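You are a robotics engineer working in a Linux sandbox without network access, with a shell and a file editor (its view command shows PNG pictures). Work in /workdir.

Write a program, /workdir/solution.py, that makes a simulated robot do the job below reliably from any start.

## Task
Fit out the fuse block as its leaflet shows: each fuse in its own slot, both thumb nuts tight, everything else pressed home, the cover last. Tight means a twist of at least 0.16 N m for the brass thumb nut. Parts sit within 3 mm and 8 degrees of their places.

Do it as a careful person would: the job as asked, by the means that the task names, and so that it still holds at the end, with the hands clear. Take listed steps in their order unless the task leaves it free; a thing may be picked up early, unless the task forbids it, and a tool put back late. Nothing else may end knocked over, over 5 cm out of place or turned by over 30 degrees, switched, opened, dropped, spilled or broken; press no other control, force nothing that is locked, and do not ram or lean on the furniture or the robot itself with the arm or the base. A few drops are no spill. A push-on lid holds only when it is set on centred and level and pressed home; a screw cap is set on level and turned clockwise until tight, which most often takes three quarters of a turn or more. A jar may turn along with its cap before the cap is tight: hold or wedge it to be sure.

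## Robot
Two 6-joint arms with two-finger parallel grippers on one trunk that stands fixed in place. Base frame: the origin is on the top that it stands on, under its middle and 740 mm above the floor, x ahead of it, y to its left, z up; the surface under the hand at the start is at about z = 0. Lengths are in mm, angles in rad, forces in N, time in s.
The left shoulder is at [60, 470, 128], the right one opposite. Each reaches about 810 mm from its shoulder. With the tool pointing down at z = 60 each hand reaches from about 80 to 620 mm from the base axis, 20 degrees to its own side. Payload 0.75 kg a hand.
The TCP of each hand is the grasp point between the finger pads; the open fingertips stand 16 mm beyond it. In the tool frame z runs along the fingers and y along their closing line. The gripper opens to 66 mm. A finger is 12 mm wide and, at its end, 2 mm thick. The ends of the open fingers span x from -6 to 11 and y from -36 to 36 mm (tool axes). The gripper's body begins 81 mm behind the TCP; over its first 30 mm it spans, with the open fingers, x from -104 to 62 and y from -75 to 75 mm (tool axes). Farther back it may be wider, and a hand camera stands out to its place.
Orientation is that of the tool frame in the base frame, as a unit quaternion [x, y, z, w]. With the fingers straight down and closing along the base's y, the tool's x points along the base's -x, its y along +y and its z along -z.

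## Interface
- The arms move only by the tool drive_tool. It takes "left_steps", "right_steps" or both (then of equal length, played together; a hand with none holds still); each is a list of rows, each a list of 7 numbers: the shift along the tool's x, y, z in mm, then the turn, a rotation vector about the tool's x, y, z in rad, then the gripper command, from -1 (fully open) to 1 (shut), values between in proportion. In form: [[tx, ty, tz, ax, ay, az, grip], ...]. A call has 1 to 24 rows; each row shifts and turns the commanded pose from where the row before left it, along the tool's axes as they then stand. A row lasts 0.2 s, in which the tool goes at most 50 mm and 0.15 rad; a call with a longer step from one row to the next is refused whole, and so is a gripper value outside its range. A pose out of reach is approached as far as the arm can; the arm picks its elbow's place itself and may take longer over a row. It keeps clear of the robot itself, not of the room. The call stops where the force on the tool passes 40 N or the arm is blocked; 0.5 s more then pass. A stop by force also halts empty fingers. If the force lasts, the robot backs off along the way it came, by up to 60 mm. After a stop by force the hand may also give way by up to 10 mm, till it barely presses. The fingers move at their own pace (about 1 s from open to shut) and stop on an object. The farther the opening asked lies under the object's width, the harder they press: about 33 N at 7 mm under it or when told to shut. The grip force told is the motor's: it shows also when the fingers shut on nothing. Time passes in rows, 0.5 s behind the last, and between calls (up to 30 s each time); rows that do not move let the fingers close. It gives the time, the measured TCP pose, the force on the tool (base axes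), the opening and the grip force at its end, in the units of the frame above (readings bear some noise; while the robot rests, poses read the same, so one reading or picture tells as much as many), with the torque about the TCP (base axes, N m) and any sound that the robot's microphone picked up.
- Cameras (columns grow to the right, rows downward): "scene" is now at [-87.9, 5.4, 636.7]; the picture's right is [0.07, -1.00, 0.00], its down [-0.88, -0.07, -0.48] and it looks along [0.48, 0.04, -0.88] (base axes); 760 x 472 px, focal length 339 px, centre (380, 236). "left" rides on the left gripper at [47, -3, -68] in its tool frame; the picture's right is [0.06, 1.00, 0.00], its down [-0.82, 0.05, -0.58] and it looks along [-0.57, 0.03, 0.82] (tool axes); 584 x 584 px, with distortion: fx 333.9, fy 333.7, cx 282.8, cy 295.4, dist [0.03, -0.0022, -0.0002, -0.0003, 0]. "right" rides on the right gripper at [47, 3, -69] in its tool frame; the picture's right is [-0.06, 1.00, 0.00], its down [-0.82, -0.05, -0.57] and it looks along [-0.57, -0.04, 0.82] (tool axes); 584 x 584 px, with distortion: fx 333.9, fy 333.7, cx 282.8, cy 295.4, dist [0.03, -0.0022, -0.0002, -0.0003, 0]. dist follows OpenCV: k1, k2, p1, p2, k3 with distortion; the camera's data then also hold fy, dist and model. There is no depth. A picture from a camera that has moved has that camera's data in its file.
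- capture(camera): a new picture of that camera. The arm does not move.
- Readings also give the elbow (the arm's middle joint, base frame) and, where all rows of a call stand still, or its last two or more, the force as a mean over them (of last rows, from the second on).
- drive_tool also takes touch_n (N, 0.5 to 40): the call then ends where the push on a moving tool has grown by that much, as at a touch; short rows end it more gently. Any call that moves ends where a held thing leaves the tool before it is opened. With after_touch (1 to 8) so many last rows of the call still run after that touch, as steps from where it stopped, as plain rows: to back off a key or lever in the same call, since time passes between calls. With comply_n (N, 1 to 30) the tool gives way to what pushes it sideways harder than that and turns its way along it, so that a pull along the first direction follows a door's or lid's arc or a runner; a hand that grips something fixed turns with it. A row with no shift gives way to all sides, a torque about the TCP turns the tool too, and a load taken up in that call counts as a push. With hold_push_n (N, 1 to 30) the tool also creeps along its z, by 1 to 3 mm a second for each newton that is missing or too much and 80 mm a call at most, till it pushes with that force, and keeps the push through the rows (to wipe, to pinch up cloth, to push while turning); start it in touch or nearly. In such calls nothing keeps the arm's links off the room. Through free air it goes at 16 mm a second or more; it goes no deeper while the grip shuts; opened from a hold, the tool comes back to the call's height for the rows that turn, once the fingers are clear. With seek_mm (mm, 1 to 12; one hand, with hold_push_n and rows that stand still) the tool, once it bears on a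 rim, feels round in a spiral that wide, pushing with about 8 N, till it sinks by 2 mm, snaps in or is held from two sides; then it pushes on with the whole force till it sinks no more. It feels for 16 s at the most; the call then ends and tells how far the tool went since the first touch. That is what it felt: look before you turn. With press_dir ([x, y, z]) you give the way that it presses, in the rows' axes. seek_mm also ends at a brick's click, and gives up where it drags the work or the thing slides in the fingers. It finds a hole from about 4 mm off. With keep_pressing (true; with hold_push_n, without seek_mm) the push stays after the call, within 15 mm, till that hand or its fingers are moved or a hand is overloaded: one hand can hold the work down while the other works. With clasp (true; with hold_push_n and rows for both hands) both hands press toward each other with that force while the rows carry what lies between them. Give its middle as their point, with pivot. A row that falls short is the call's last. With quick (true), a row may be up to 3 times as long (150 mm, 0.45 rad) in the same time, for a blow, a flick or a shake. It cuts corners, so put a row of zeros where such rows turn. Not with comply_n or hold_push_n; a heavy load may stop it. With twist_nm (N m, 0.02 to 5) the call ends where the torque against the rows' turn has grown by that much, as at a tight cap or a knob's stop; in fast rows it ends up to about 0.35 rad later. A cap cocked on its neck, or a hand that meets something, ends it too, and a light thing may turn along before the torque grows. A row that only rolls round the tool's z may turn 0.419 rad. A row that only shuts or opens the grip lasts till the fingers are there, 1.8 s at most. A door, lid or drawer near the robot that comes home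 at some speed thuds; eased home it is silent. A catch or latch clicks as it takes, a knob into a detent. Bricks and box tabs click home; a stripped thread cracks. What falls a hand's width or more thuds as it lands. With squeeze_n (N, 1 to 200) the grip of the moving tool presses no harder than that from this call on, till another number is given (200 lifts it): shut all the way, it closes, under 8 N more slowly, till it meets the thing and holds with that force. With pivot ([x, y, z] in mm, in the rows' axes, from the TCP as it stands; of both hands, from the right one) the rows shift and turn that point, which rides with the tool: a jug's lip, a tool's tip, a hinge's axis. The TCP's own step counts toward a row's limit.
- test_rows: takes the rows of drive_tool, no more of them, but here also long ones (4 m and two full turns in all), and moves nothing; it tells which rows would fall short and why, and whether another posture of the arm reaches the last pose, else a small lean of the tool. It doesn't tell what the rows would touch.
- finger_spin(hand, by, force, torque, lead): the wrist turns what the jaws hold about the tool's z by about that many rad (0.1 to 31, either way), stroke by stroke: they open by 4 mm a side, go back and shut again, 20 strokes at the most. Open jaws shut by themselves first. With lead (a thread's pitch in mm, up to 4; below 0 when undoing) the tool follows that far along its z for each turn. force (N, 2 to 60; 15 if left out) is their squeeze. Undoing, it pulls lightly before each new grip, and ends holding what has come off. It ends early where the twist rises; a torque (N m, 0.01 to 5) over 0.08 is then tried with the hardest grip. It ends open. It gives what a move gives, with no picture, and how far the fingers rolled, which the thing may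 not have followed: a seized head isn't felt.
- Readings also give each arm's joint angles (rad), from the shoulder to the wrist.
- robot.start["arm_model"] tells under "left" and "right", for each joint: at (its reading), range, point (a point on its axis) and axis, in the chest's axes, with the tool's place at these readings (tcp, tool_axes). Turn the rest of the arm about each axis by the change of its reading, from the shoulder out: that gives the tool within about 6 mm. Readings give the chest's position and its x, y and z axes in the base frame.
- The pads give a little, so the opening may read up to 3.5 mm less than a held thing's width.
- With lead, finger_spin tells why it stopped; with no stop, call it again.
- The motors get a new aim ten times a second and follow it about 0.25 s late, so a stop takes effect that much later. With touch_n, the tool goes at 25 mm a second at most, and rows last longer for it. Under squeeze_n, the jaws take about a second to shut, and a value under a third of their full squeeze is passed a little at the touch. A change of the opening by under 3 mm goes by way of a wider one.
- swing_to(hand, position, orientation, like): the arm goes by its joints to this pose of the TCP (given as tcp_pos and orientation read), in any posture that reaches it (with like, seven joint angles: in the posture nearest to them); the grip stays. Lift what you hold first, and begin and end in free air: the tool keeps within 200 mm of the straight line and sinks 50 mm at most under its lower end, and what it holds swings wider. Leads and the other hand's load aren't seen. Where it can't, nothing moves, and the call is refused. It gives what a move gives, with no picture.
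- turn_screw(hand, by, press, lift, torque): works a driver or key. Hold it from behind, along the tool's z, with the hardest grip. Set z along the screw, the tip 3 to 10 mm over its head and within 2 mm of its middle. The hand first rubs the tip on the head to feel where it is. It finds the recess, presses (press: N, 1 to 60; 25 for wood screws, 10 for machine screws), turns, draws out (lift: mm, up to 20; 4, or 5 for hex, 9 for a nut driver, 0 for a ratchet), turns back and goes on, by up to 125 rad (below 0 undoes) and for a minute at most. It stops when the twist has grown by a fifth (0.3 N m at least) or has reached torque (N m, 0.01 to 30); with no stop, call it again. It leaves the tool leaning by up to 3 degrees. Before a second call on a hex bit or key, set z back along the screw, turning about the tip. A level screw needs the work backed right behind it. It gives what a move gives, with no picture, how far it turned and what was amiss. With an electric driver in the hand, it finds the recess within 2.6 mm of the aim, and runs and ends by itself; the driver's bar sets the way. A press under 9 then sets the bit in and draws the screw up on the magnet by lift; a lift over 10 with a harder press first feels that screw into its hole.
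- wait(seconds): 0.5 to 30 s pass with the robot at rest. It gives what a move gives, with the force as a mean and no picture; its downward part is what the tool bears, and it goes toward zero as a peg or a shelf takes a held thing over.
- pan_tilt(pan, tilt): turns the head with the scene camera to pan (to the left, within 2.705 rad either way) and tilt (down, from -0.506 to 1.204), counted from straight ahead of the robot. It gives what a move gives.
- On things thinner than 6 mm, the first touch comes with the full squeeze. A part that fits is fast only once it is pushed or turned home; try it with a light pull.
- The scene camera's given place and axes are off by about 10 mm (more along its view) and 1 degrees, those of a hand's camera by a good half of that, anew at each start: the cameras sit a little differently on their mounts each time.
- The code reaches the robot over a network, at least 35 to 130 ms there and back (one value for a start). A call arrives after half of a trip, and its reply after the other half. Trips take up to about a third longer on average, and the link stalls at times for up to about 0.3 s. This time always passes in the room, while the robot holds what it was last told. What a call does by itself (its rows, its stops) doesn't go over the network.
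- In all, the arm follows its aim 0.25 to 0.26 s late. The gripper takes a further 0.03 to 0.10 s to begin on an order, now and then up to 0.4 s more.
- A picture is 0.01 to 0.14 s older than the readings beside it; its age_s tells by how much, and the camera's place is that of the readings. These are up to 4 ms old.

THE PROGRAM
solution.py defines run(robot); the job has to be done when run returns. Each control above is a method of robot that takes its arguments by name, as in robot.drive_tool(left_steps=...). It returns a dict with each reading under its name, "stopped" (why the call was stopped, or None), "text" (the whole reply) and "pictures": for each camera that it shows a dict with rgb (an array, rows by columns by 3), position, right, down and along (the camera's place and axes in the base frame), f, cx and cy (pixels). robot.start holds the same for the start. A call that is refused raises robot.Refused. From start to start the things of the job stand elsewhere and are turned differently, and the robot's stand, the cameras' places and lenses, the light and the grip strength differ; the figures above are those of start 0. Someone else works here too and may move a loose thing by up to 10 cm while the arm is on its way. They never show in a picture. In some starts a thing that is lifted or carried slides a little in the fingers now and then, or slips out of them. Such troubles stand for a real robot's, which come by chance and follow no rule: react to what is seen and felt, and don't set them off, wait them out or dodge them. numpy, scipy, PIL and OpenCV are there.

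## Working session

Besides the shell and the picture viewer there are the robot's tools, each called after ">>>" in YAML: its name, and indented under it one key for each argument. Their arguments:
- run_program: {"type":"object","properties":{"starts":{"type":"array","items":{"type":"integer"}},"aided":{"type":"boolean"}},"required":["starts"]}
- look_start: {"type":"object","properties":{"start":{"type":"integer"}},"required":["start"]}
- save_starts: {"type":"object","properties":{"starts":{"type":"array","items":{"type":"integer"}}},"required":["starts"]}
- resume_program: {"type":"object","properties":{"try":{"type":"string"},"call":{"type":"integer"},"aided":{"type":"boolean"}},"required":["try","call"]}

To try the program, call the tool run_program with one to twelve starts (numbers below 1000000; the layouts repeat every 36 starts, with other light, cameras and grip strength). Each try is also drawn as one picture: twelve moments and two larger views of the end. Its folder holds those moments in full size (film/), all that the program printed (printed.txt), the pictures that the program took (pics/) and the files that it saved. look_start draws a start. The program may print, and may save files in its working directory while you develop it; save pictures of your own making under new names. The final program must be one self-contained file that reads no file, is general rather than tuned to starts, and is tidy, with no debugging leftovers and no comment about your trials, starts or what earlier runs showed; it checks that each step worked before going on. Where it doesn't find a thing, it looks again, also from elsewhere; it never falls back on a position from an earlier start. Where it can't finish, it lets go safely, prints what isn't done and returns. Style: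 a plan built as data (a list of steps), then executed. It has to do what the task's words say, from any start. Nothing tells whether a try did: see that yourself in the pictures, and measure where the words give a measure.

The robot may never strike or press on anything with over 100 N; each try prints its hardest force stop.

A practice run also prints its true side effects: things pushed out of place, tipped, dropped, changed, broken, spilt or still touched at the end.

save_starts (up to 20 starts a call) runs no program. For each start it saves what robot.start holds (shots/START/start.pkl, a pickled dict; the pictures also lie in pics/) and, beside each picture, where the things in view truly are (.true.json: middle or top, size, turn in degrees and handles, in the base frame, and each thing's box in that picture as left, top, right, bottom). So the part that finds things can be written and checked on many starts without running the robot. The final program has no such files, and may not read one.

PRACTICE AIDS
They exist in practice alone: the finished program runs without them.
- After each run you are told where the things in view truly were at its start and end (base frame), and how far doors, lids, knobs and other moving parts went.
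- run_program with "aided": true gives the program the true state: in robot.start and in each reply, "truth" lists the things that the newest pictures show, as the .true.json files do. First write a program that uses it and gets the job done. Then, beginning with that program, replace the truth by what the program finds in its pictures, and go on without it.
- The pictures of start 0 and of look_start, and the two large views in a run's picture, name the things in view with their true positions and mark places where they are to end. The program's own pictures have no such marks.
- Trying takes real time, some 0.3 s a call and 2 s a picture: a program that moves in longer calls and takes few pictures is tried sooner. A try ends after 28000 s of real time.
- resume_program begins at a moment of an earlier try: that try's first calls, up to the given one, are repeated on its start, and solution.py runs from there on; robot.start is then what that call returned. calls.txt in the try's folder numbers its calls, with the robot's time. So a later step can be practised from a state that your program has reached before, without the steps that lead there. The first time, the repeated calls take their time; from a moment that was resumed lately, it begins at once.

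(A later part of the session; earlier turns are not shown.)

View /workdir/view/a.png

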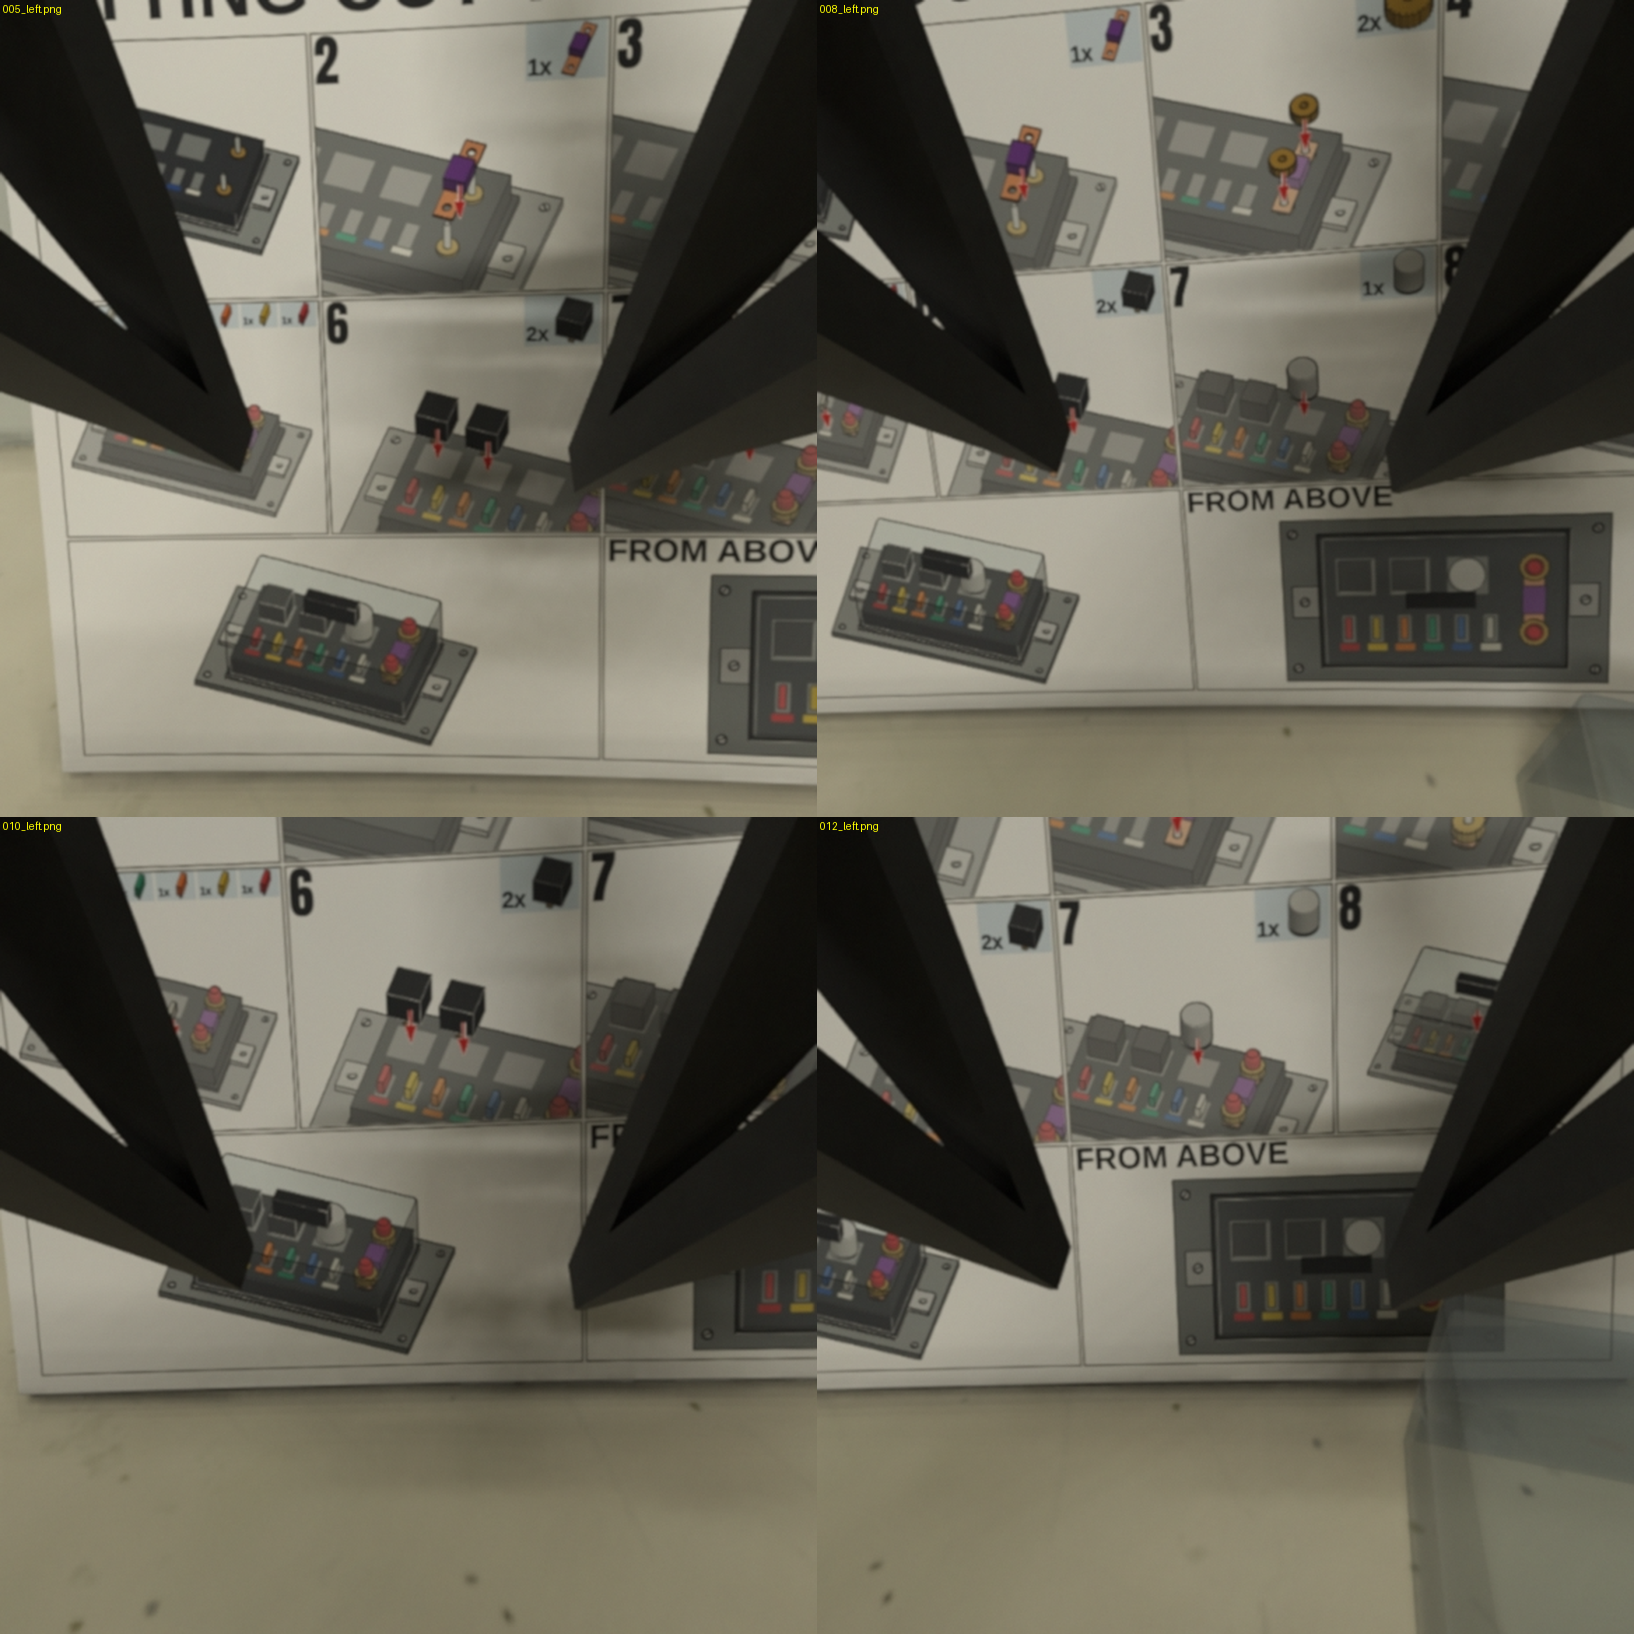

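View /workdir/view/b.png

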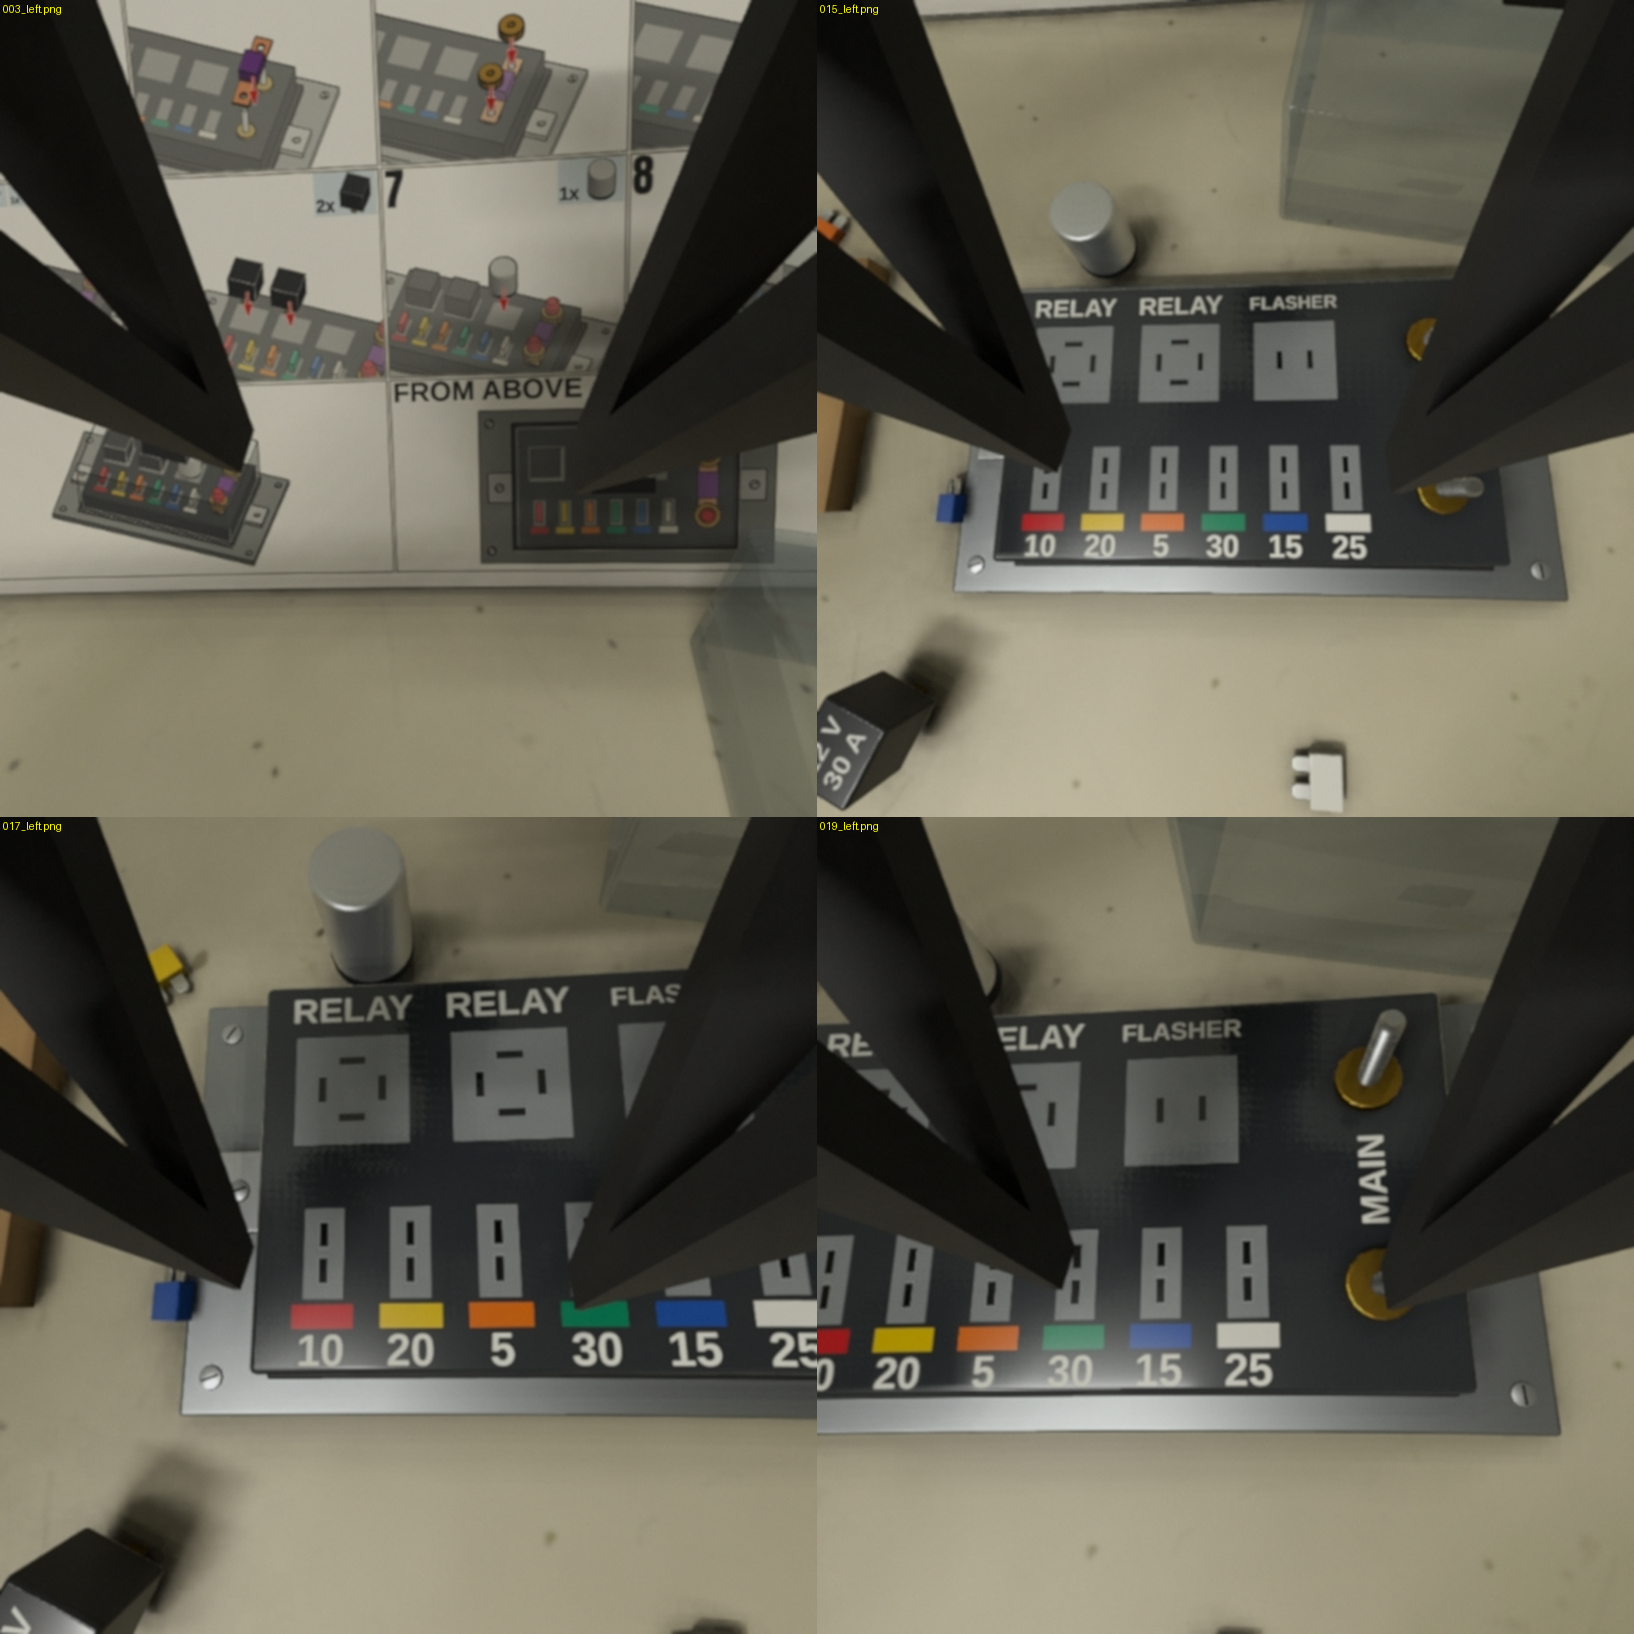

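```bash
cd /workdir; mkdir -p dev; cat > dev/lib.py <<'EOF'
import os, time, pickle
import numpy as np
from scipy.spatial.transform import Rotation as Rot
np.set_printoptions(precision=2, suppress=True, linewidth=200)

def pose(r, h):
    return np.array(r[h+'_tcp_pos'], float), Rot.from_quat(r[h+'_orientation']).as_matrix()

def rows_between(p0, R0, p1, R1, grip, step=45., turn=0.14):
    rv = Rot.from_matrix(R0.T @ R1).as_rotvec()
    n = int(max(1, np.ceil(np.linalg.norm(p1-p0)/step), np.ceil(np.linalg.norm(rv)/turn)))
    rows = []
    R = R0
    for i in range(n):
        rows.append([*(R.T @ (p1-p0)/n), *(rv/n), grip])
        R = R @ Rot.from_rotvec(rv/n).as_matrix()
    return [[float(v) for v in r] for r in rows]

DOWN = np.diag([-1., 1, -1])
def ori(yaw=0, pitch=0, roll=0):
    return Rot.from_euler('ZYX', [yaw, pitch, roll], degrees=True).as_matrix() @ DOWN

class Log:
    """Wraps the robot and keeps every call and reply."""
    def __init__(self, robot):
        self.robot = robot; self.start = robot.start; self.Refused = robot.Refused
        self.f = open('log.pkl', 'wb'); self.n = 0; self.r = robot.start
        self.dump('start', {}, robot.start)
    def dump(self, name, kw, r):
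        q = dict(r)
        q['pictures'] = {c: {k: (v if k != 'rgb' else None) for k, v in p.items()} for c, p in r.get('pictures', {}).items()}
        for c, p in r.get('pictures', {}).items():
            import cv2
            os.makedirs('raw', exist_ok=True)
            cv2.imwrite(f'raw/{self.n:04d}_{c}.png', p['rgb'][..., ::-1])
        pickle.dump((self.n, name, kw, q), self.f); self.f.flush()
    def __getattr__(self, name):
        def call(**kw):
            r = getattr(self.robot, name)(**kw)
            self.n += 1
            self.dump(name, kw, r)
            if 'left_tcp_pos' in r: self.r = r
            return r
        return call

def read_log(d):
    out = []
    with open(d+'/log.pkl', 'rb') as f:
        while True:
            try: out.append(pickle.load(f))
            except EOFError: return out
EOF
cat > solution.py <<'EOF'
import sys; sys.path.insert(0, '/workdir/dev')
from lib import *
def run(robot):
    rb = Log(robot)
    def drive(h, rows, **k):
        for i in range(0, len(rows), 24):
            r = rb.drive_tool(**{h+'_steps': rows[i:i+24]}, **k)
        return r
    def go(h, p, R):
        p0, R0 = pose(rb.r, h)
        drive(h, rows_between(p0, R0, np.array(p, float), R, -1))
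        show(h, 'go %s' % p)
    def show(h, tag):
        p, R = pose(rb.r, h)
        print(tag, rb.r['clock'], p, np.degrees(Rot.from_matrix(R @ DOWN.T).as_rotvec()), rb.r[h+'_contact_force'], rb.r[h+'_joint angles'], rb.r['stopped'] or '')
    def step(h, d, n=1, extra=0):
        p, R = pose(rb.r, h)
        drive(h, [[*map(float, R.T @ np.array(d)/n), 0, 0, 0, -1]]*n + [[0]*6+[-1]]*extra)
        show(h, 'step %s' % d)
    go('right', [330, -300, 250], ori())
    h = 'left'
    go(h, [250, 50, 130], ori())
    for i in range(3): step(h, [0, 0, 0])
    rb.wait(seconds=3); show(h, 'wait')
    for ax in range(3):
        for s in (1, -1):
            for i in range(8):
                d = [0, 0, 0]; d[ax] = s
                step(h, d)
    for d in ([10,0,0],[-10,0,0],[0,10,0],[0,-10,0],[0,0,10],[0,0,-10]):
        step(h, d); step(h, [0,0,0], extra=4)
    print(rb.test_rows(left_steps=[[0,0,-50,0,0,0,-1],[-600,0,0,0,0,0,-1]]))
EOF
```

```text
(no output)
```

>>> run_program:
  starts: [0,1,2]

```text
start 0: the program ran to its end; ended at 63 s after 67 calls; force stops 0; side effects: none; picture: runs/005_start0/film.png
truly, at the start (base frame, mm): main fuse strip middle [224.0, -387.0, 7.0], turned 156.0 degrees; orange fuse middle [356.0, 230.0, 3.0], turned 151.0 degrees; red fuse middle [162.0, 361.0, 3.0], turned -107.0 degrees; blue fuse middle [213.0, 140.0, 8.0], turned -90.0 degrees; yellow fuse middle [333.0, 156.0, 3.0], turned 33.0 degrees; white fuse middle [105.0, -23.0, 3.0], turned -91.0 degrees; green fuse middle [273.0, 469.0, 3.0], turned 39.0 degrees; black relay middle [128.0, 239.0, 18.0], turned 149.0 degrees; black relay middle [126.0, 151.0, 18.0], turned -24.0 degrees; silver flasher can middle [334.0, 73.0, 22.0],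 turned 156.0 degrees; brass thumb nut middle [63.0, -55.0, 7.0], turned 157.0 degrees; red stud boot middle [286.0, -296.0, 7.0], turned 138.0 degrees; brass thumb nut middle [201.0, -244.0, 7.0], turned -157.0 degrees; red stud boot middle [203.0, -182.0, 7.0], turned -49.0 degrees; clear cover middle [391.0, -120.0, 48.0], turned 78.0 degrees; fuse rest middle [270.0, 305.0, 7.0], turned -90.0 degrees
truly, at the end (base frame, mm): main fuse strip middle [224.0, -387.0, 7.0], turned 156.0 degrees; orange fuse middle [356.0, 230.0, 3.0], turned 151.0 degrees; red fuse middle [162.0, 361.0, 3.0], turned -107.0 degrees; blue fuse middle [213.0, 140.0, 8.0], turned -90.0 degrees; yellow fuse middle [333.0, 156.0, 3.0], turned 33.0 degrees; white fuse middle [105.0, -23.0, 3.0], turned -91.0 degrees; green fuse middle [273.0, 469.0, 3.0], turned 39.0 degrees; black relay middle [128.0, 239.0, 18.0], turned 149.0 degrees; black relay middle [126.0, 151.0, 18.0], turned -24.0 degrees; silver flasher can middle [334.0, 73.0, 22.0], turned 156.0 degrees; brass thumb nut middle [63.0, -55.0, 7.0], turned 157.0 degrees; red stud boot middle [286.0, -296.0, 7.0], turned 138.0 degrees; brass thumb nut middle [201.0, -244.0, 7.0], turned -157.0 degrees; red stud boot middle [203.0, -182.0, 7.0], turned -49.0 degrees; clear cover middle [391.0, -120.0, 48.0], turned 78.0 degrees; fuse rest middle [270.0, 305.0, 7.0], turned -90.0 degrees
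44.6 [250.6  50.9 135.4] [ 0.11 -0.23 -0.11] [-0.5, 1.5, 0.1] [1.145, 0.374, 0.0, 1.367, -0.003, 1.403, 1.145] 
step [0, 0, -1] 45.4 [250.8  50.2 135.2] [-0.11 -0.34 -0.11] [0.4, 0.0, 0.6] [1.145, 0.374, 0.0, 1.367, -0.003, 1.398, 1.145] 
step [0, 0, -1] 46.2 [250.9  49.9 135.1] [-0.23 -0.34 -0.11] [-0.5, 1.3, 0.8] [1.145, 0.374, 0.0, 1.367, -0.003, 1.396, 1.145] 
step [0, 0, -1] 47.0 [251.3  49.3 134.7] [-0.23 -0.34 -0.11] [-0.5, 0.4, 0.1] [1.145, 0.375, 0.0, 1.367, -0.003, 1.395, 1.145] 
step [0, 0, -1] 47.8 [251.4  48.8 134.4] [-0.46 -0.46 -0.11] [0.3, -0.1, 0.8] [1.147, 0.375, 0.0, 1.367, -0.003, 1.391, 1.145] 
step [10, 0, 0] 48.7 [257.7  50.4 130.6] [ 0.23 -0.11  0.  ] [-1.0, 3.5, -1.5] [1.133, 0.389, 0.0, 1.358, -0.003, 1.396, 1.133] 
step [0, 0, 0] 50.3 [258.   50.1 130.8] [ 0.23 -0.23  0.  ] [-0.9, 2.6, -0.6] [1.131, 0.391, 0.0, 1.356, -0.003, 1.396, 1.133] 
step [-10, 0, 0] 51.1 [251.2  47.3 128.9] [ 0.23 -0.11 -0.11] [1.2, -2.1, 0.6] [1.147, 0.391, 0.0, 1.361, -0.003, 1.393, 1.145] 
step [0, 0, 0] 52.7 [250.9  47.5 128.7] [ 0.34 -0.11 -0.11] [1.3, -2.1, 0.2] [1.148, 0.391, 0.0, 1.361, -0.003, 1.393, 1.145] 
step [0, 10, 0] 53.5 [248.6  56.  125.7] [ 0.69  0.11 -0.11] [1.8, -3.0, -0.4] [1.145, 0.368, 0.0, 1.407, -0.003, 1.377, 1.143] 
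step [0, 0, 0] 55.1 [248.6  56.4 125.7] [ 0.69  0.11 -0.11] [0.8, -2.3, 0.2] [1.145, 0.367, 0.0, 1.408, -0.003, 1.377, 1.143] 
step [0, -10, 0] 55.9 [250.7  51.7 131.2] [ 0.23 -0.23 -0.11] [-1.5, 2.1, -0.6] [1.145, 0.374, 0.0, 1.381, -0.003, 1.389, 1.143] 
step [0, 0, 0] 57.5 [250.8  51.3 131.2] [ 0.11 -0.23 -0.11] [-0.7, 3.2, 0.0] [1.145, 0.375, 0.0, 1.379, -0.003, 1.389, 1.143] 
step [0, 0, 10] 58.4 [250.4  52.6 136.9] [ 0.69  0.11 -0.11] [-1.0, 2.1, -0.9] [1.145, 0.375, 0.0, 1.36, -0.003, 1.419, 1.143] 
step [0, 0, 0] 60.0 [250.4  52.4 137.3] [ 0.57  0.11 -0.11] [0.1, 2.0, -0.9] [1.145, 0.375, 0.0, 1.358, -0.003, 1.419, 1.143] 
step [0, 0, -10] 60.8 [251.6  49.1 134.1] [-0.34 -0.34 -0.11] [0.4, -0.6, 0.0] [1.145, 0.375, 0.0, 1.368, -0.003, 1.389, 1.143] 
step [0, 0, 0] 62.4 [251.4  49.2 133.6] [-0.34 -0.34 -0.11] [-1.0, -1.2, 1.0] [1.145, 0.375, 0.0, 1.37, -0.003, 1.389, 1.143] 
{'stopped': None, 'text': 'left hand would fall short: row 2 (row 2: the arm is stretched; short by 431.0 mm and 0.0 rad; no clear posture reaches the last pose from here)', 'left hand would fall short': 'row 2 (row 2: the arm is stretched; short by 431.0 mm and 0.0 rad; no clear posture reaches the last pose from here)', 'pictures': {}}

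start 1: the program ran to its end; ended at 61 s after 67 calls; force stops 0; side effects: none; picture: runs/005_start1/film.png
truly, at the start (base frame, mm): main fuse strip middle [468.0, -80.0, 7.0], turned -6.0 degrees; orange fuse middle [247.0, 457.0, 3.0], turned -141.0 degrees; red fuse middle [318.0, 101.0, 3.0], turned 153.0 degrees; blue fuse middle [421.0, -13.0, 3.0], turned 53.0 degrees; yellow fuse middle [439.0, 136.0, 3.0], turned 15.0 degrees; white fuse middle [123.0, -17.0, 3.0], turned -25.0 degrees; green fuse middle [212.0, 146.0, 3.0], turned 125.0 degrees; black relay middle [468.0, 87.0, 18.0], turned -148.0 degrees; black relay middle [96.0, 286.0, 18.0], turned 174.0 degrees; silver flasher can middle [110.0, 197.0, 22.0], turned -72.0 degrees; brass thumb nut middle [235.0, -359.0, 7.0], turned -9.0 degrees; red stud boot middle [136.0, -314.0, 7.0], turned -174.0 degrees; brass thumb nut middle [468.0, -447.0, 7.0], turned -72.0 degrees; red stud boot middle [499.0, -304.0, 7.0], turned 37.0 degrees; clear cover middle [397.0, -304.0, 48.0], turned -100.0 degrees; fuse rest middle [320.0, 255.0, 7.0], turned -90.0 degrees
truly, at the end (base frame, mm): main fuse strip middle [468.0, -80.0, 7.0], turned -6.0 degrees; orange fuse middle [247.0, 457.0, 3.0], turned -141.0 degrees; red fuse middle [318.0, 101.0, 3.0], turned 153.0 degrees; blue fuse middle [421.0, -13.0, 3.0], turned 53.0 degrees; yellow fuse middle [439.0, 136.0, 3.0], turned 15.0 degrees; white fuse middle [123.0, -17.0, 3.0], turned -25.0 degrees; green fuse middle [212.0, 146.0, 3.0], turned 125.0 degrees; black relay middle [468.0, 87.0, 18.0], turned -148.0 degrees; black relay middle [96.0, 286.0, 18.0], turned 174.0 degrees; silver flasher can middle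 [110.0, 197.0, 22.0], turned -72.0 degrees; brass thumb nut middle [235.0, -359.0, 7.0], turned -9.0 degrees; red stud boot middle [136.0, -314.0, 7.0], turned -174.0 degrees; red stud boot middle [499.0, -304.0, 7.0], turned 37.0 degrees; clear cover middle [397.0, -304.0, 48.0], turned -100.0 degrees; fuse rest middle [320.0, 255.0, 7.0], turned -90.0 degrees; leaflet middle [606.0, 152.0, 133.0], turned -89.0 degrees
step [0, 0, -1] 43.1 [250.7  51.1 136.2] [-0.11 -0.23  0.  ] [-0.6, 2.0, -0.4] [1.145, 0.37, 0.0, 1.368, -0.002, 1.401, 1.145] 
step [0, 0, -1] 43.9 [250.9  50.7 135.9] [-0.11 -0.23  0.  ] [0.0, 0.5, 0.5] [1.145, 0.372, 0.0, 1.367, -0.002, 1.4, 1.145] 
step [0, 0, -1] 44.7 [250.9  50.1 135.9] [-0.23 -0.34  0.  ] [0.6, -0.4, 1.2] [1.145, 0.372, 0.0, 1.367, -0.002, 1.398, 1.145] 
step [0, 0, -1] 45.5 [251.   49.5 134.8] [-0.46 -0.34  0.  ] [0.3, -0.5, 0.9] [1.145, 0.372, 0.0, 1.37, -0.002, 1.391, 1.145] 
step [0, 0, -1] 46.3 [251.   49.6 134.6] [-0.46 -0.34  0.  ] [0.4, 0.1, 1.6] [1.145, 0.372, 0.0, 1.37, -0.002, 1.391, 1.145] 
step [10, 0, 0] 47.0 [256.3  50.9 130.8] [ 0.11 -0.11  0.  ] [-1.7, 3.5, -0.2] [1.134, 0.386, 0.0, 1.363, -0.002, 1.395, 1.134] 
step [0, 0, 0] 48.6 [256.6  50.7 131. ] [ 0.11 -0.11  0.  ] [-1.5, 2.2, -0.4] [1.134, 0.386, 0.0, 1.363, -0.002, 1.395, 1.134] 
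step [-10, 0, 0] 49.4 [252.7  49.3 129.8] [ 0.23 -0.11  0.  ] [0.3, -1.8, 1.4] [1.141, 0.386, 0.0, 1.367, -0.002, 1.393, 1.143] 
step [0, 0, 0] 51.0 [252.4  49.3 129.4] [ 0.23 -0.11  0.  ] [0.7, -1.5, 0.3] [1.143, 0.386, 0.0, 1.368, -0.002, 1.391, 1.143] 
step [0, 10, 0] 51.8 [248.7  57.4 124.1] [0.69 0.11 0.  ] [-0.1, -2.9, 0.2] [1.143, 0.365, 0.0, 1.417, -0.002, 1.37, 1.141] 
step [0, 0, 0] 53.4 [248.6  58.  124.3] [0.69 0.11 0.  ] [0.5, -2.7, -0.2] [1.143, 0.363, 0.0, 1.421, -0.002, 1.37, 1.141] 
step [0, -10, 0] 54.1 [251.2  52.3 130.2] [ 0.11 -0.11  0.  ] [-1.6, 2.8, -0.3] [1.143, 0.374, 0.0, 1.384, -0.002, 1.386, 1.143] 
step [0, 0, 0] 55.7 [251.5  51.4 130.9] [ 0.11 -0.11  0.  ] [-1.3, 3.3, -0.5] [1.143, 0.375, 0.0, 1.379, -0.002, 1.388, 1.143] 
step [0, 0, 10] 56.5 [250.5  52.2 136.2] [0.57 0.11 0.11] [-0.5, 0.3, -2.0] [1.143, 0.375, 0.0, 1.361, -0.002, 1.415, 1.145] 
step [0, 0, 0] 58.1 [250.5  52.1 136.6] [0.57 0.11 0.11] [-0.7, 1.2, -1.6] [1.143, 0.375, 0.0, 1.36, -0.002, 1.417, 1.145] 
step [0, 0, -10] 58.9 [252.   48.1 136.3] [-0.46 -0.34  0.11] [1.0, -0.5, 0.6] [1.145, 0.375, 0.0, 1.361, -0.002, 1.395, 1.147] 
step [0, 0, 0] 60.5 [251.7  48.1 135.8] [-0.46 -0.34  0.11] [-0.4, 0.9, 1.0] [1.145, 0.375, 0.0, 1.361, -0.002, 1.393, 1.147] 
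{'stopped': None, 'text': 'left hand would fall short: row 2 (row 2: the arm is stretched; short by 431.0 mm and 0.0 rad; no clear posture reaches the last pose from here)', 'left hand would fall short': 'row 2 (row 2: the arm is stretched; short by 431.0 mm and 0.0 rad; no clear posture reaches the last pose from here)', 'pictures': {}}

start 2: the program ran to its end; ended at 59 s after 67 calls; force stops 0; side effects: none; picture: runs/005_start2/film.png
truly, at the start (base frame, mm): main fuse strip middle [433.0, -153.0, 7.0], turned -108.0 degrees; orange fuse middle [142.0, 75.0, 3.0], turned -34.0 degrees; red fuse middle [372.0, 406.0, 3.0], turned 93.0 degrees; blue fuse middle [91.0, 204.0, 3.0], turned -8.0 degrees; yellow fuse middle [169.0, -107.0, 3.0], turned 136.0 degrees; white fuse middle [216.0, 390.0, 3.0], turned -128.0 degrees; green fuse middle [138.0, 32.0, 3.0], turned 83.0 degrees; black relay middle [427.0, 115.0, 18.0], turned -147.0 degrees; black relay middle [369.0, 94.0, 18.0], turned 165.0 degrees; silver flasher can middle [142.0, 316.0, 22.0], turned -125.0 degrees; brass thumb nut middle [373.0, -236.0, 7.0], turned 17.0 degrees; red stud boot middle [330.0, -513.0, 7.0], turned -19.0 degrees; brass thumb nut middle [310.0, -238.0, 7.0], turned -90.0 degrees; red stud boot middle [279.0, -199.0, 7.0], turned -59.0 degrees; clear cover middle [445.0, -381.0, 48.0], turned -158.0 degrees; fuse rest middle [320.0, 255.0, 7.0], turned -90.0 degrees
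truly, at the end (base frame, mm): main fuse strip middle [433.0, -153.0, 7.0], turned -108.0 degrees; orange fuse middle [142.0, 75.0, 3.0], turned -34.0 degrees; red fuse middle [372.0, 406.0, 3.0], turned 93.0 degrees; blue fuse middle [91.0, 204.0, 3.0], turned -8.0 degrees; yellow fuse middle [169.0, -107.0, 3.0], turned 136.0 degrees; white fuse middle [216.0, 390.0, 3.0], turned -128.0 degrees; green fuse middle [138.0, 32.0, 3.0], turned 83.0 degrees; black relay middle [427.0, 115.0, 18.0], turned -147.0 degrees; black relay middle [369.0, 94.0, 18.0], turned 165.0 degrees; silver flasher can middle [142.0, 316.0, 22.0], turned -125.0 degrees; brass thumb nut middle [373.0, -236.0, 7.0], turned 17.0 degrees; red stud boot middle [330.0, -513.0, 7.0], turned -19.0 degrees; brass thumb nut middle [310.0, -238.0, 7.0], turned -90.0 degrees; red stud boot middle [279.0, -199.0, 7.0], turned -59.0 degrees; clear cover middle [445.0, -381.0, 48.0], turned -158.0 degrees; fuse rest middle [320.0, 255.0, 7.0], turned -90.0 degrees
, 1.0, -0.9] [1.145, 0.379, 0.0, 1.353, 0.0, 1.412, 1.14] 
step [0, 0, -1] 42.0 [251.2  48.5 137.3] [-0.11  0.   -0.23] [0.5, 0.3, 0.5] [1.145, 0.379, 0.0, 1.353, 0.0, 1.408, 1.14] 
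step [0, 0, -1] 42.8 [251.6  47.7 136.9] [-0.34 -0.23 -0.23] [0.4, -0.3, 0.9] [1.145, 0.379, 0.0, 1.353, 0.0, 1.403, 1.14] 
step [0, 0, -1] 43.5 [251.9  47.6 136.3] [-0.34 -0.23 -0.23] [-0.3, -0.7, 1.6] [1.145, 0.379, 0.0, 1.354, 0.0, 1.4, 1.14] 
step [0, 0, -1] 44.2 [251.9  47.7 136.1] [-0.34 -0.23 -0.23] [0.2, 0.5, 2.2] [1.145, 0.379, 0.0, 1.356, 0.0, 1.4, 1.14] 
step [0, 0, -1] 45.0 [251.8  47.5 135.2] [-0.34 -0.23 -0.23] [0.5, -0.5, 0.4] [1.145, 0.379, 0.0, 1.358, 0.0, 1.396, 1.14] 
step [10, 0, 0] 45.8 [258.8  50.6 130.6] [0.34 0.11 0.11] [-2.1, 2.6, -1.5] [1.127, 0.393, 0.0, 1.351, 0.0, 1.403, 1.129] 
step [0, 0, 0] 47.3 [259.1  50.4 130.8] [0.34 0.11 0.11] [-1.9, 2.5, 0.1] [1.127, 0.394, 0.0, 1.351, 0.0, 1.403, 1.129] 
step [-10, 0, 0] 48.0 [253.9  48.8 128.9] [ 0.34  0.23 -0.23] [0.9, -2.4, 0.7] [1.14, 0.393, 0.0, 1.358, 0.0, 1.398, 1.134] 
step [0, 0, 0] 49.6 [253.7  49.  128.7] [ 0.34  0.23 -0.23] [0.9, -2.9, 0.6] [1.14, 0.393, 0.0, 1.358, 0.0, 1.398, 1.134] 
step [0, 10, 0] 50.4 [249.9  57.1 125.2] [ 0.69  0.34 -0.23] [0.9, -3.7, 0.8] [1.14, 0.368, 0.0, 1.408, 0.0, 1.379, 1.134] 
step [0, 0, 0] 51.9 [249.8  57.4 125.1] [ 0.8   0.34 -0.23] [0.8, -2.4, 0.0] [1.14, 0.368, 0.0, 1.408, 0.0, 1.379, 1.134] 
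step [0, -10, 0] 52.6 [251.4  53.8 129.5] [ 0.23  0.11 -0.23] [-1.6, 3.3, -1.5] [1.14, 0.372, 0.0, 1.388, 0.0, 1.386, 1.134] 
step [0, 0, 0] 54.2 [251.6  53.3 130. ] [ 0.23  0.11 -0.23] [-1.7, 3.4, -0.2] [1.14, 0.374, 0.0, 1.386, 0.0, 1.388, 1.134] 
step [0, 0, 10] 55.0 [252.   52.4 138. ] [ 0.46  0.23 -0.23] [-1.5, 2.5, -0.3] [1.14, 0.374, 0.0, 1.358, 0.0, 1.417, 1.134] 
step [0, 0, 0] 56.5 [252.   52.1 138.4] [ 0.34  0.23 -0.23] [-1.5, 2.2, -1.3] [1.14, 0.374, 0.0, 1.356, 0.0, 1.419, 1.136] 
step [0, 0, -10] 57.2 [253.4  48.9 134.9] [-0.46 -0.23 -0.23] [0.4, -0.1, 0.1] [1.14, 0.377, 0.0, 1.361, 0.0, 1.395, 1.136] 
step [0, 0, 0] 58.8 [253.3  48.9 134.1] [-0.46 -0.23 -0.23] [1.3, -0.6, 0.3] [1.14, 0.379, 0.0, 1.363, 0.0, 1.393, 1.136] 
{'stopped': None, 'text': 'left hand would fall short: row 2 (row 2: the arm is stretched; short by 434.0 mm and 0.0 rad; no clear posture reaches the last pose from here)', 'left hand would fall short': 'row 2 (row 2: the arm is stretched; short by 434.0 mm and 0.0 rad; no clear posture reaches the last pose from here)', 'pictures': {}}
```

```bash
cd /workdir; ls -l --time-style=full-iso runs/005_start*/{solution.py,printed.txt,film.png,log.pkl} | awk '{print $7,$9}'; head -50 runs/005_start0/printed.txt | cut -c1-150
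```

```text
00:00:00.000000000 runs/005_start0/film.png
18:36:03.270818590 runs/005_start0/log.pkl
18:36:03.270818590 runs/005_start0/printed.txt
18:34:57.567947025 runs/005_start0/solution.py
00:00:00.000000000 runs/005_start1/film.png
18:35:59.487135763 runs/005_start1/log.pkl
18:35:59.487135763 runs/005_start1/printed.txt
18:34:57.755853700 runs/005_start1/solution.py
00:00:00.000000000 runs/005_start2/film.png
18:35:57.685158295 runs/005_start2/log.pkl
18:35:57.685158295 runs/005_start2/printed.txt
18:34:56.321109844 runs/005_start2/solution.py
go [330, -300, 250] 1.5 [ 336.4 -298.4  249.1] [ 0.    0.46 -0.34] [1.5, 0.7, 1.1] [0.553, -0.106, 0.0, 1.623, 0.005, 1.632, 0.557] 
go [250, 50, 130] 2.9 [249.1  48.4 136. ] [-0.57 -0.23  0.  ] [0.3, -0.3, 0.7] [1.148, 0.372, 0.0, 1.368, 0.002, 1.393, 1.147] 
step [0, 0, 0] 3.7 [249.9  48.5 135. ] [-0.57 -0.34  0.  ] [0.3, -0.7, 1.1] [1.148, 0.372, 0.0, 1.37, -0.002, 1.388, 1.148] 
step [0, 0, 0] 4.5 [249.8  48.5 134.8] [-0.46 -0.34  0.  ] [-0.1, 0.0, 1.1] [1.148, 0.372, 0.0, 1.37, -0.002, 1.388, 1.148] 
step [0, 0, 0] 5.3 [249.8  48.6 134.6] [-0.46 -0.34  0.  ] [-0.3, -0.9, 0.5] [1.148, 0.372, 0.0, 1.372, -0.002, 1.388, 1.148] 
wait 8.9 [249.5  48.8 133.8] [-0.34 -0.23  0.  ] [0.4, -0.2, 0.1] [1.148, 0.374, 0.0, 1.372, -0.002, 1.388, 1.148] 
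step [1, 0, 0] 9.7 [249.5  48.8 132.8] [-0.34 -0.34  0.  ] [-0.5, 1.1, -0.4] [1.148, 0.375, 0.0, 1.374, -0.002, 1.388, 1.148] 
step [1, 0, 0] 10.5 [249.   49.5 132.4] [ 0.   -0.23  0.  ] [-0.6, 2.3, -0.2] [1.148, 0.375, 0.0, 1.374, -0.002, 1.391, 1.148] 
step [1, 0, 0] 11.3 [249.5  49.5 131.3] [ 0.11 -0.11  0.  ] [-1.0, 3.4, -0.3] [1.148, 0.379, 0.0, 1.374, -0.002, 1.391, 1.148] 
step [1, 0, 0] 12.1 [250.2  49.8 130.9] [ 0.11 -0.11 -0.11] [-1.6, 2.5, -0.4] [1.147, 0.38, 0.0, 1.372, -0.002, 1.391, 1.145] 
step [1, 0, 0] 12.9 [251.1  50.1 130.7] [ 0.23 -0.11 -0.11] [-0.7, 1.8, -0.2] [1.145, 0.38, 0.0, 1.372, -0.002, 1.391, 1.143] 
step [1, 0, 0] 13.8 [251.8  50.4 130.7] [ 0.23 -0.11 -0.11] [-0.4, 2.7, -0.3] [1.143, 0.38, 0.0, 1.372, -0.002, 1.393, 1.141] 
step [1, 0, 0] 14.6 [252.9  49.8 130.8] [ 0.23 -0.11 -0.11] [-1.4, 2.5, -0.4] [1.141, 0.384, 0.0, 1.367, -0.002, 1.395, 1.14] 
step [1, 0, 0] 15.4 [253.3  50.  130.9] [ 0.23 -0.11 -0.11] [-1.6, 3.0, -0.9] [1.14, 0.384, 0.0, 1.367, -0.002, 1.395, 1.138] 
step [-1, 0, 0] 16.2 [253.4  49.9 131. ] [ 0.11 -0.11 -0.11] [-1.2, 2.0, -0.3] [1.14, 0.384, 0.0, 1.365, -0.002, 1.395, 1.138] 
step [-1, 0, 0] 17.0 [253.5  49.8 131.1] [ 0.11 -0.11 -0.11] [-1.5, 2.7, -0.2] [1.14, 0.384, 0.0, 1.365, -0.002, 1.395, 1.138] 
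step [-1, 0, 0] 17.8 [253.5  49.7 131.1] [ 0.11 -0.11 -0.11] [-0.3, -0.6, -0.8] [1.14, 0.384, 0.0, 1.365, -0.002, 1.395, 1.138] 
step [-1, 0, 0] 18.6 [253.6  49.8 131.1] [ 0.11 -0.11 -0.11] [-0.4, -0.5, 0.2] [1.14, 0.384, 0.0, 1.365, -0.002, 1.395, 1.138] 
step [-1, 0, 0] 19.4 [253.6  49.7 131.1] [ 0.11 -0.11 -0.11] [-0.3, 0.2, 0.0] [1.14, 0.384, 0.0, 1.365, -0.002, 1.395, 1.138] 
step [-1, 0, 0] 20.2 [253.9  49.2 130.7] [-0.11 -0.23  0.  ] [0.4, -1.8, 1.4] [1.14, 0.384, 0.0, 1.365, -0.002, 1.389, 1.14] 
step [-1, 0, 0] 21.1 [253.3  48.9 130.9] [ 0.   -0.23  0.  ] [-0.2, -0.3, 0.2] [1.141, 0.384, 0.0, 1.365, -0.002, 1.391, 1.141] 
step [-1, 0, 0] 21.9 [252.4  48.4 130.5] [-0.11 -0.23  0.  ] [0.7, -0.6, 0.9] [1.143, 0.384, 0.0, 1.365, -0.002, 1.389, 1.143] 
step [0, 1, 0] 22.7 [252.   48.8 129.5] [ 0.11 -0.23  0.  ] [0.8, -2.2, 0.9] [1.145, 0.384, 0.0, 1.368, -0.002, 1.388, 1.143] 
step [0, 1, 0] 23.5 [251.4  49.7 128.8] [ 0.23 -0.11  0.  ] [0.3, -2.1, 1.2] [1.145, 0.384, 0.0, 1.372, -0.002, 1.388, 1.143] 
step [0, 1, 0] 24.3 [251.3  50.2 127.7] [0.46 0.   0.  ] [1.2, -2.5, 0.3] [1.145, 0.384, 0.0, 1.375, -0.002, 1.388, 1.143] 
step [0, 1, 0] 25.1 [250.5  51.6 125.6] [0.57 0.11 0.  ] [1.4, -3.8, 0.1] [1.145, 0.384, 0.0, 1.382, -0.002, 1.386, 1.143] 
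step [0, 1, 0] 25.9 [250.1  52.6 124.6] [0.69 0.11 0.  ] [2.0, -3.5, -0.5] [1.145, 0.382, 0.0, 1.389, -0.002, 1.382, 1.143] 
step [0, 1, 0] 26.7 [249.7  53.5 125. ] [0.69 0.11 0.  ] [1.9, -3.5, 0.0] [1.145, 0.379, 0.0, 1.395, -0.002, 1.382, 1.143] 
step [0, 1, 0] 27.6 [249.6  53.8 124.4] [0.69 0.11 0.  ] [1.0, -3.4, -0.1] [1.145, 0.377, 0.0, 1.398, -0.002, 1.379, 1.143] 
step [0, 1, 0] 28.4 [249.1  55.2 124.5] [0.69 0.11 0.  ] [1.5, -3.4, 0.7] [1.145, 0.372, 0.0, 1.405, -0.002, 1.377, 1.143] 
step [0, -1, 0] 29.2 [249.   55.6 124.5] [0.8  0.23 0.  ] [0.1, -1.8, -0.8] [1.145, 0.372, 0.0, 1.405, -0.002, 1.379, 1.143] 
step [0, -1, 0] 30.0 [249.   55.6 124.7] [0.8  0.23 0.  ] [-0.4, -1.2, -0.7] [1.145, 0.372, 0.0, 1.405, -0.002, 1.379, 1.143] 
step [0, -1, 0] 30.8 [249.1  55.6 124.8] [0.8  0.11 0.  ] [-0.8, 0.7, -1.3] [1.145, 0.372, 0.0, 1.405, -0.002, 1.379, 1.143] 
step [0, -1, 0] 31.6 [249.2  55.1 127.2] [0.69 0.11 0.  ] [-0.2, 2.5, -1.7] [1.145, 0.372, 0.0, 1.398, -0.002, 1.384, 1.143] 
step [0, -1, 0] 32.4 [249.4  54.2 128.7] [0.57 0.11 0.  ] [-0.9, 2.4, -0.6] [1.145, 0.372, 0.0, 1.393, -0.002, 1.388, 1.143] 
step [0, -1, 0] 33.2 [249.5  54.  129. ] [0.46 0.   0.  ] [-1.0, 2.1, -1.3] [1.145, 0.372, 0.0, 1.391, -0.002, 1.388, 1.143] 
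step [0, -1, 0] 34.0 [249.9  53.8 129.4] [0.34 0.   0.  ] [-0.6, 2.4, 0.1] [1.145, 0.372, 0.0, 1.389, -0.003, 1.388, 1.143] 
step [0, -1, 0] 34.9 [250.5  52.2 130.9] [ 0.23 -0.11  0.  ] [-1.7, 3.0, 0.1] [1.145, 0.372, 0.0, 1.382, -0.003, 1.389, 1.143] 
step [0, 0, 1] 35.7 [250.8  52.1 132.2] [ 0.23 -0.11  0.  ] [-1.5, 2.0, -0.8] [1.145, 0.374, 0.0, 1.379, -0.003, 1.393, 1.143] 
step [0, 0, 1] 36.5 [250.8  51.9 132.3] [ 0.23 -0.11  0.  ] [-1.3, 2.5, -0.4] [1.145, 0.374, 0.0, 1.377, -0.003, 1.393, 1.143] 
step [0, 0, 1] 37.3 [250.6  51.6 133.5] [ 0.23 -0.11  0.  ] [-1.4, 3.1, -0.4] [1.145, 0.374, 0.0, 1.374, -0.003, 1.398, 1.143] 
step [0, 0, 1] 38.1 [250.5  51.9 133.6] [ 0.34 -0.11  0.  ] [-1.0, 1.8, -0.7] [1.145, 0.374, 0.0, 1.374, -0.003, 1.4, 1.143] 
step [0, 0, 1] 38.9 [250.2  52.2 133.5] [0.34 0.   0.  ] [-0.9, 2.2, -0.9] [1.145, 0.374, 0.0, 1.372, -0.003, 1.401, 1.143] 
step [0, 0, 1] 39.7 [250.2  52.1 133.6] [0.34 0.   0.  ] [-1.4, 1.7, 0.0] [1.145, 0.374, 0.0, 1.372, -0.003, 1.403, 1.143] 
step [0, 0, 1] 40.5 [250.   52.5 133.8] [0.46 0.   0.  ] [-1.1, 1.9, -0.9] [1.145, 0.374, 0.0, 1.372, -0.003, 1.405, 1.143] 
step [0, 0, 1] 41.4 [250.1  52.5 135.1] [0.57 0.   0.  ] [-0.8, 2.4, -0.8] [1.145, 0.374, 0.0, 1.368, -0.003, 1.41, 1.143] 
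step [0, 0, -1] 42.2 [250.2  51.9 135.1] [0.46 0.   0.  ] [-0.5, 2.0, -0.9] [1.145, 0.374, 0.0, 1.367, -0.003, 1.408, 1.143] 
step [0, 0, -1] 43.0 [250.2  51.8 135.2] [0.46 0.   0.  ] [0.0, 1.3, 0.8] [1.145, 0.374, 0.0, 1.367, -0.003, 1.407, 1.145] 
step [0, 0, -1] 43.8 [250.5  51.2 135.4] [ 0.23 -0.11 -0.11] [-0.1, 0.6, 0.0] [1.145, 0.374, 0.0, 1.367, -0.003, 1.405, 1.145] 
step [0, 0, -1] 44.6 [250.6  50.9 135.4] [ 0.11 -0.23 -0.11] [-0.5, 1.5, 0.1] [1.145, 0.374, 0.0, 1.367, -0.003, 1.403, 1.145] 
```

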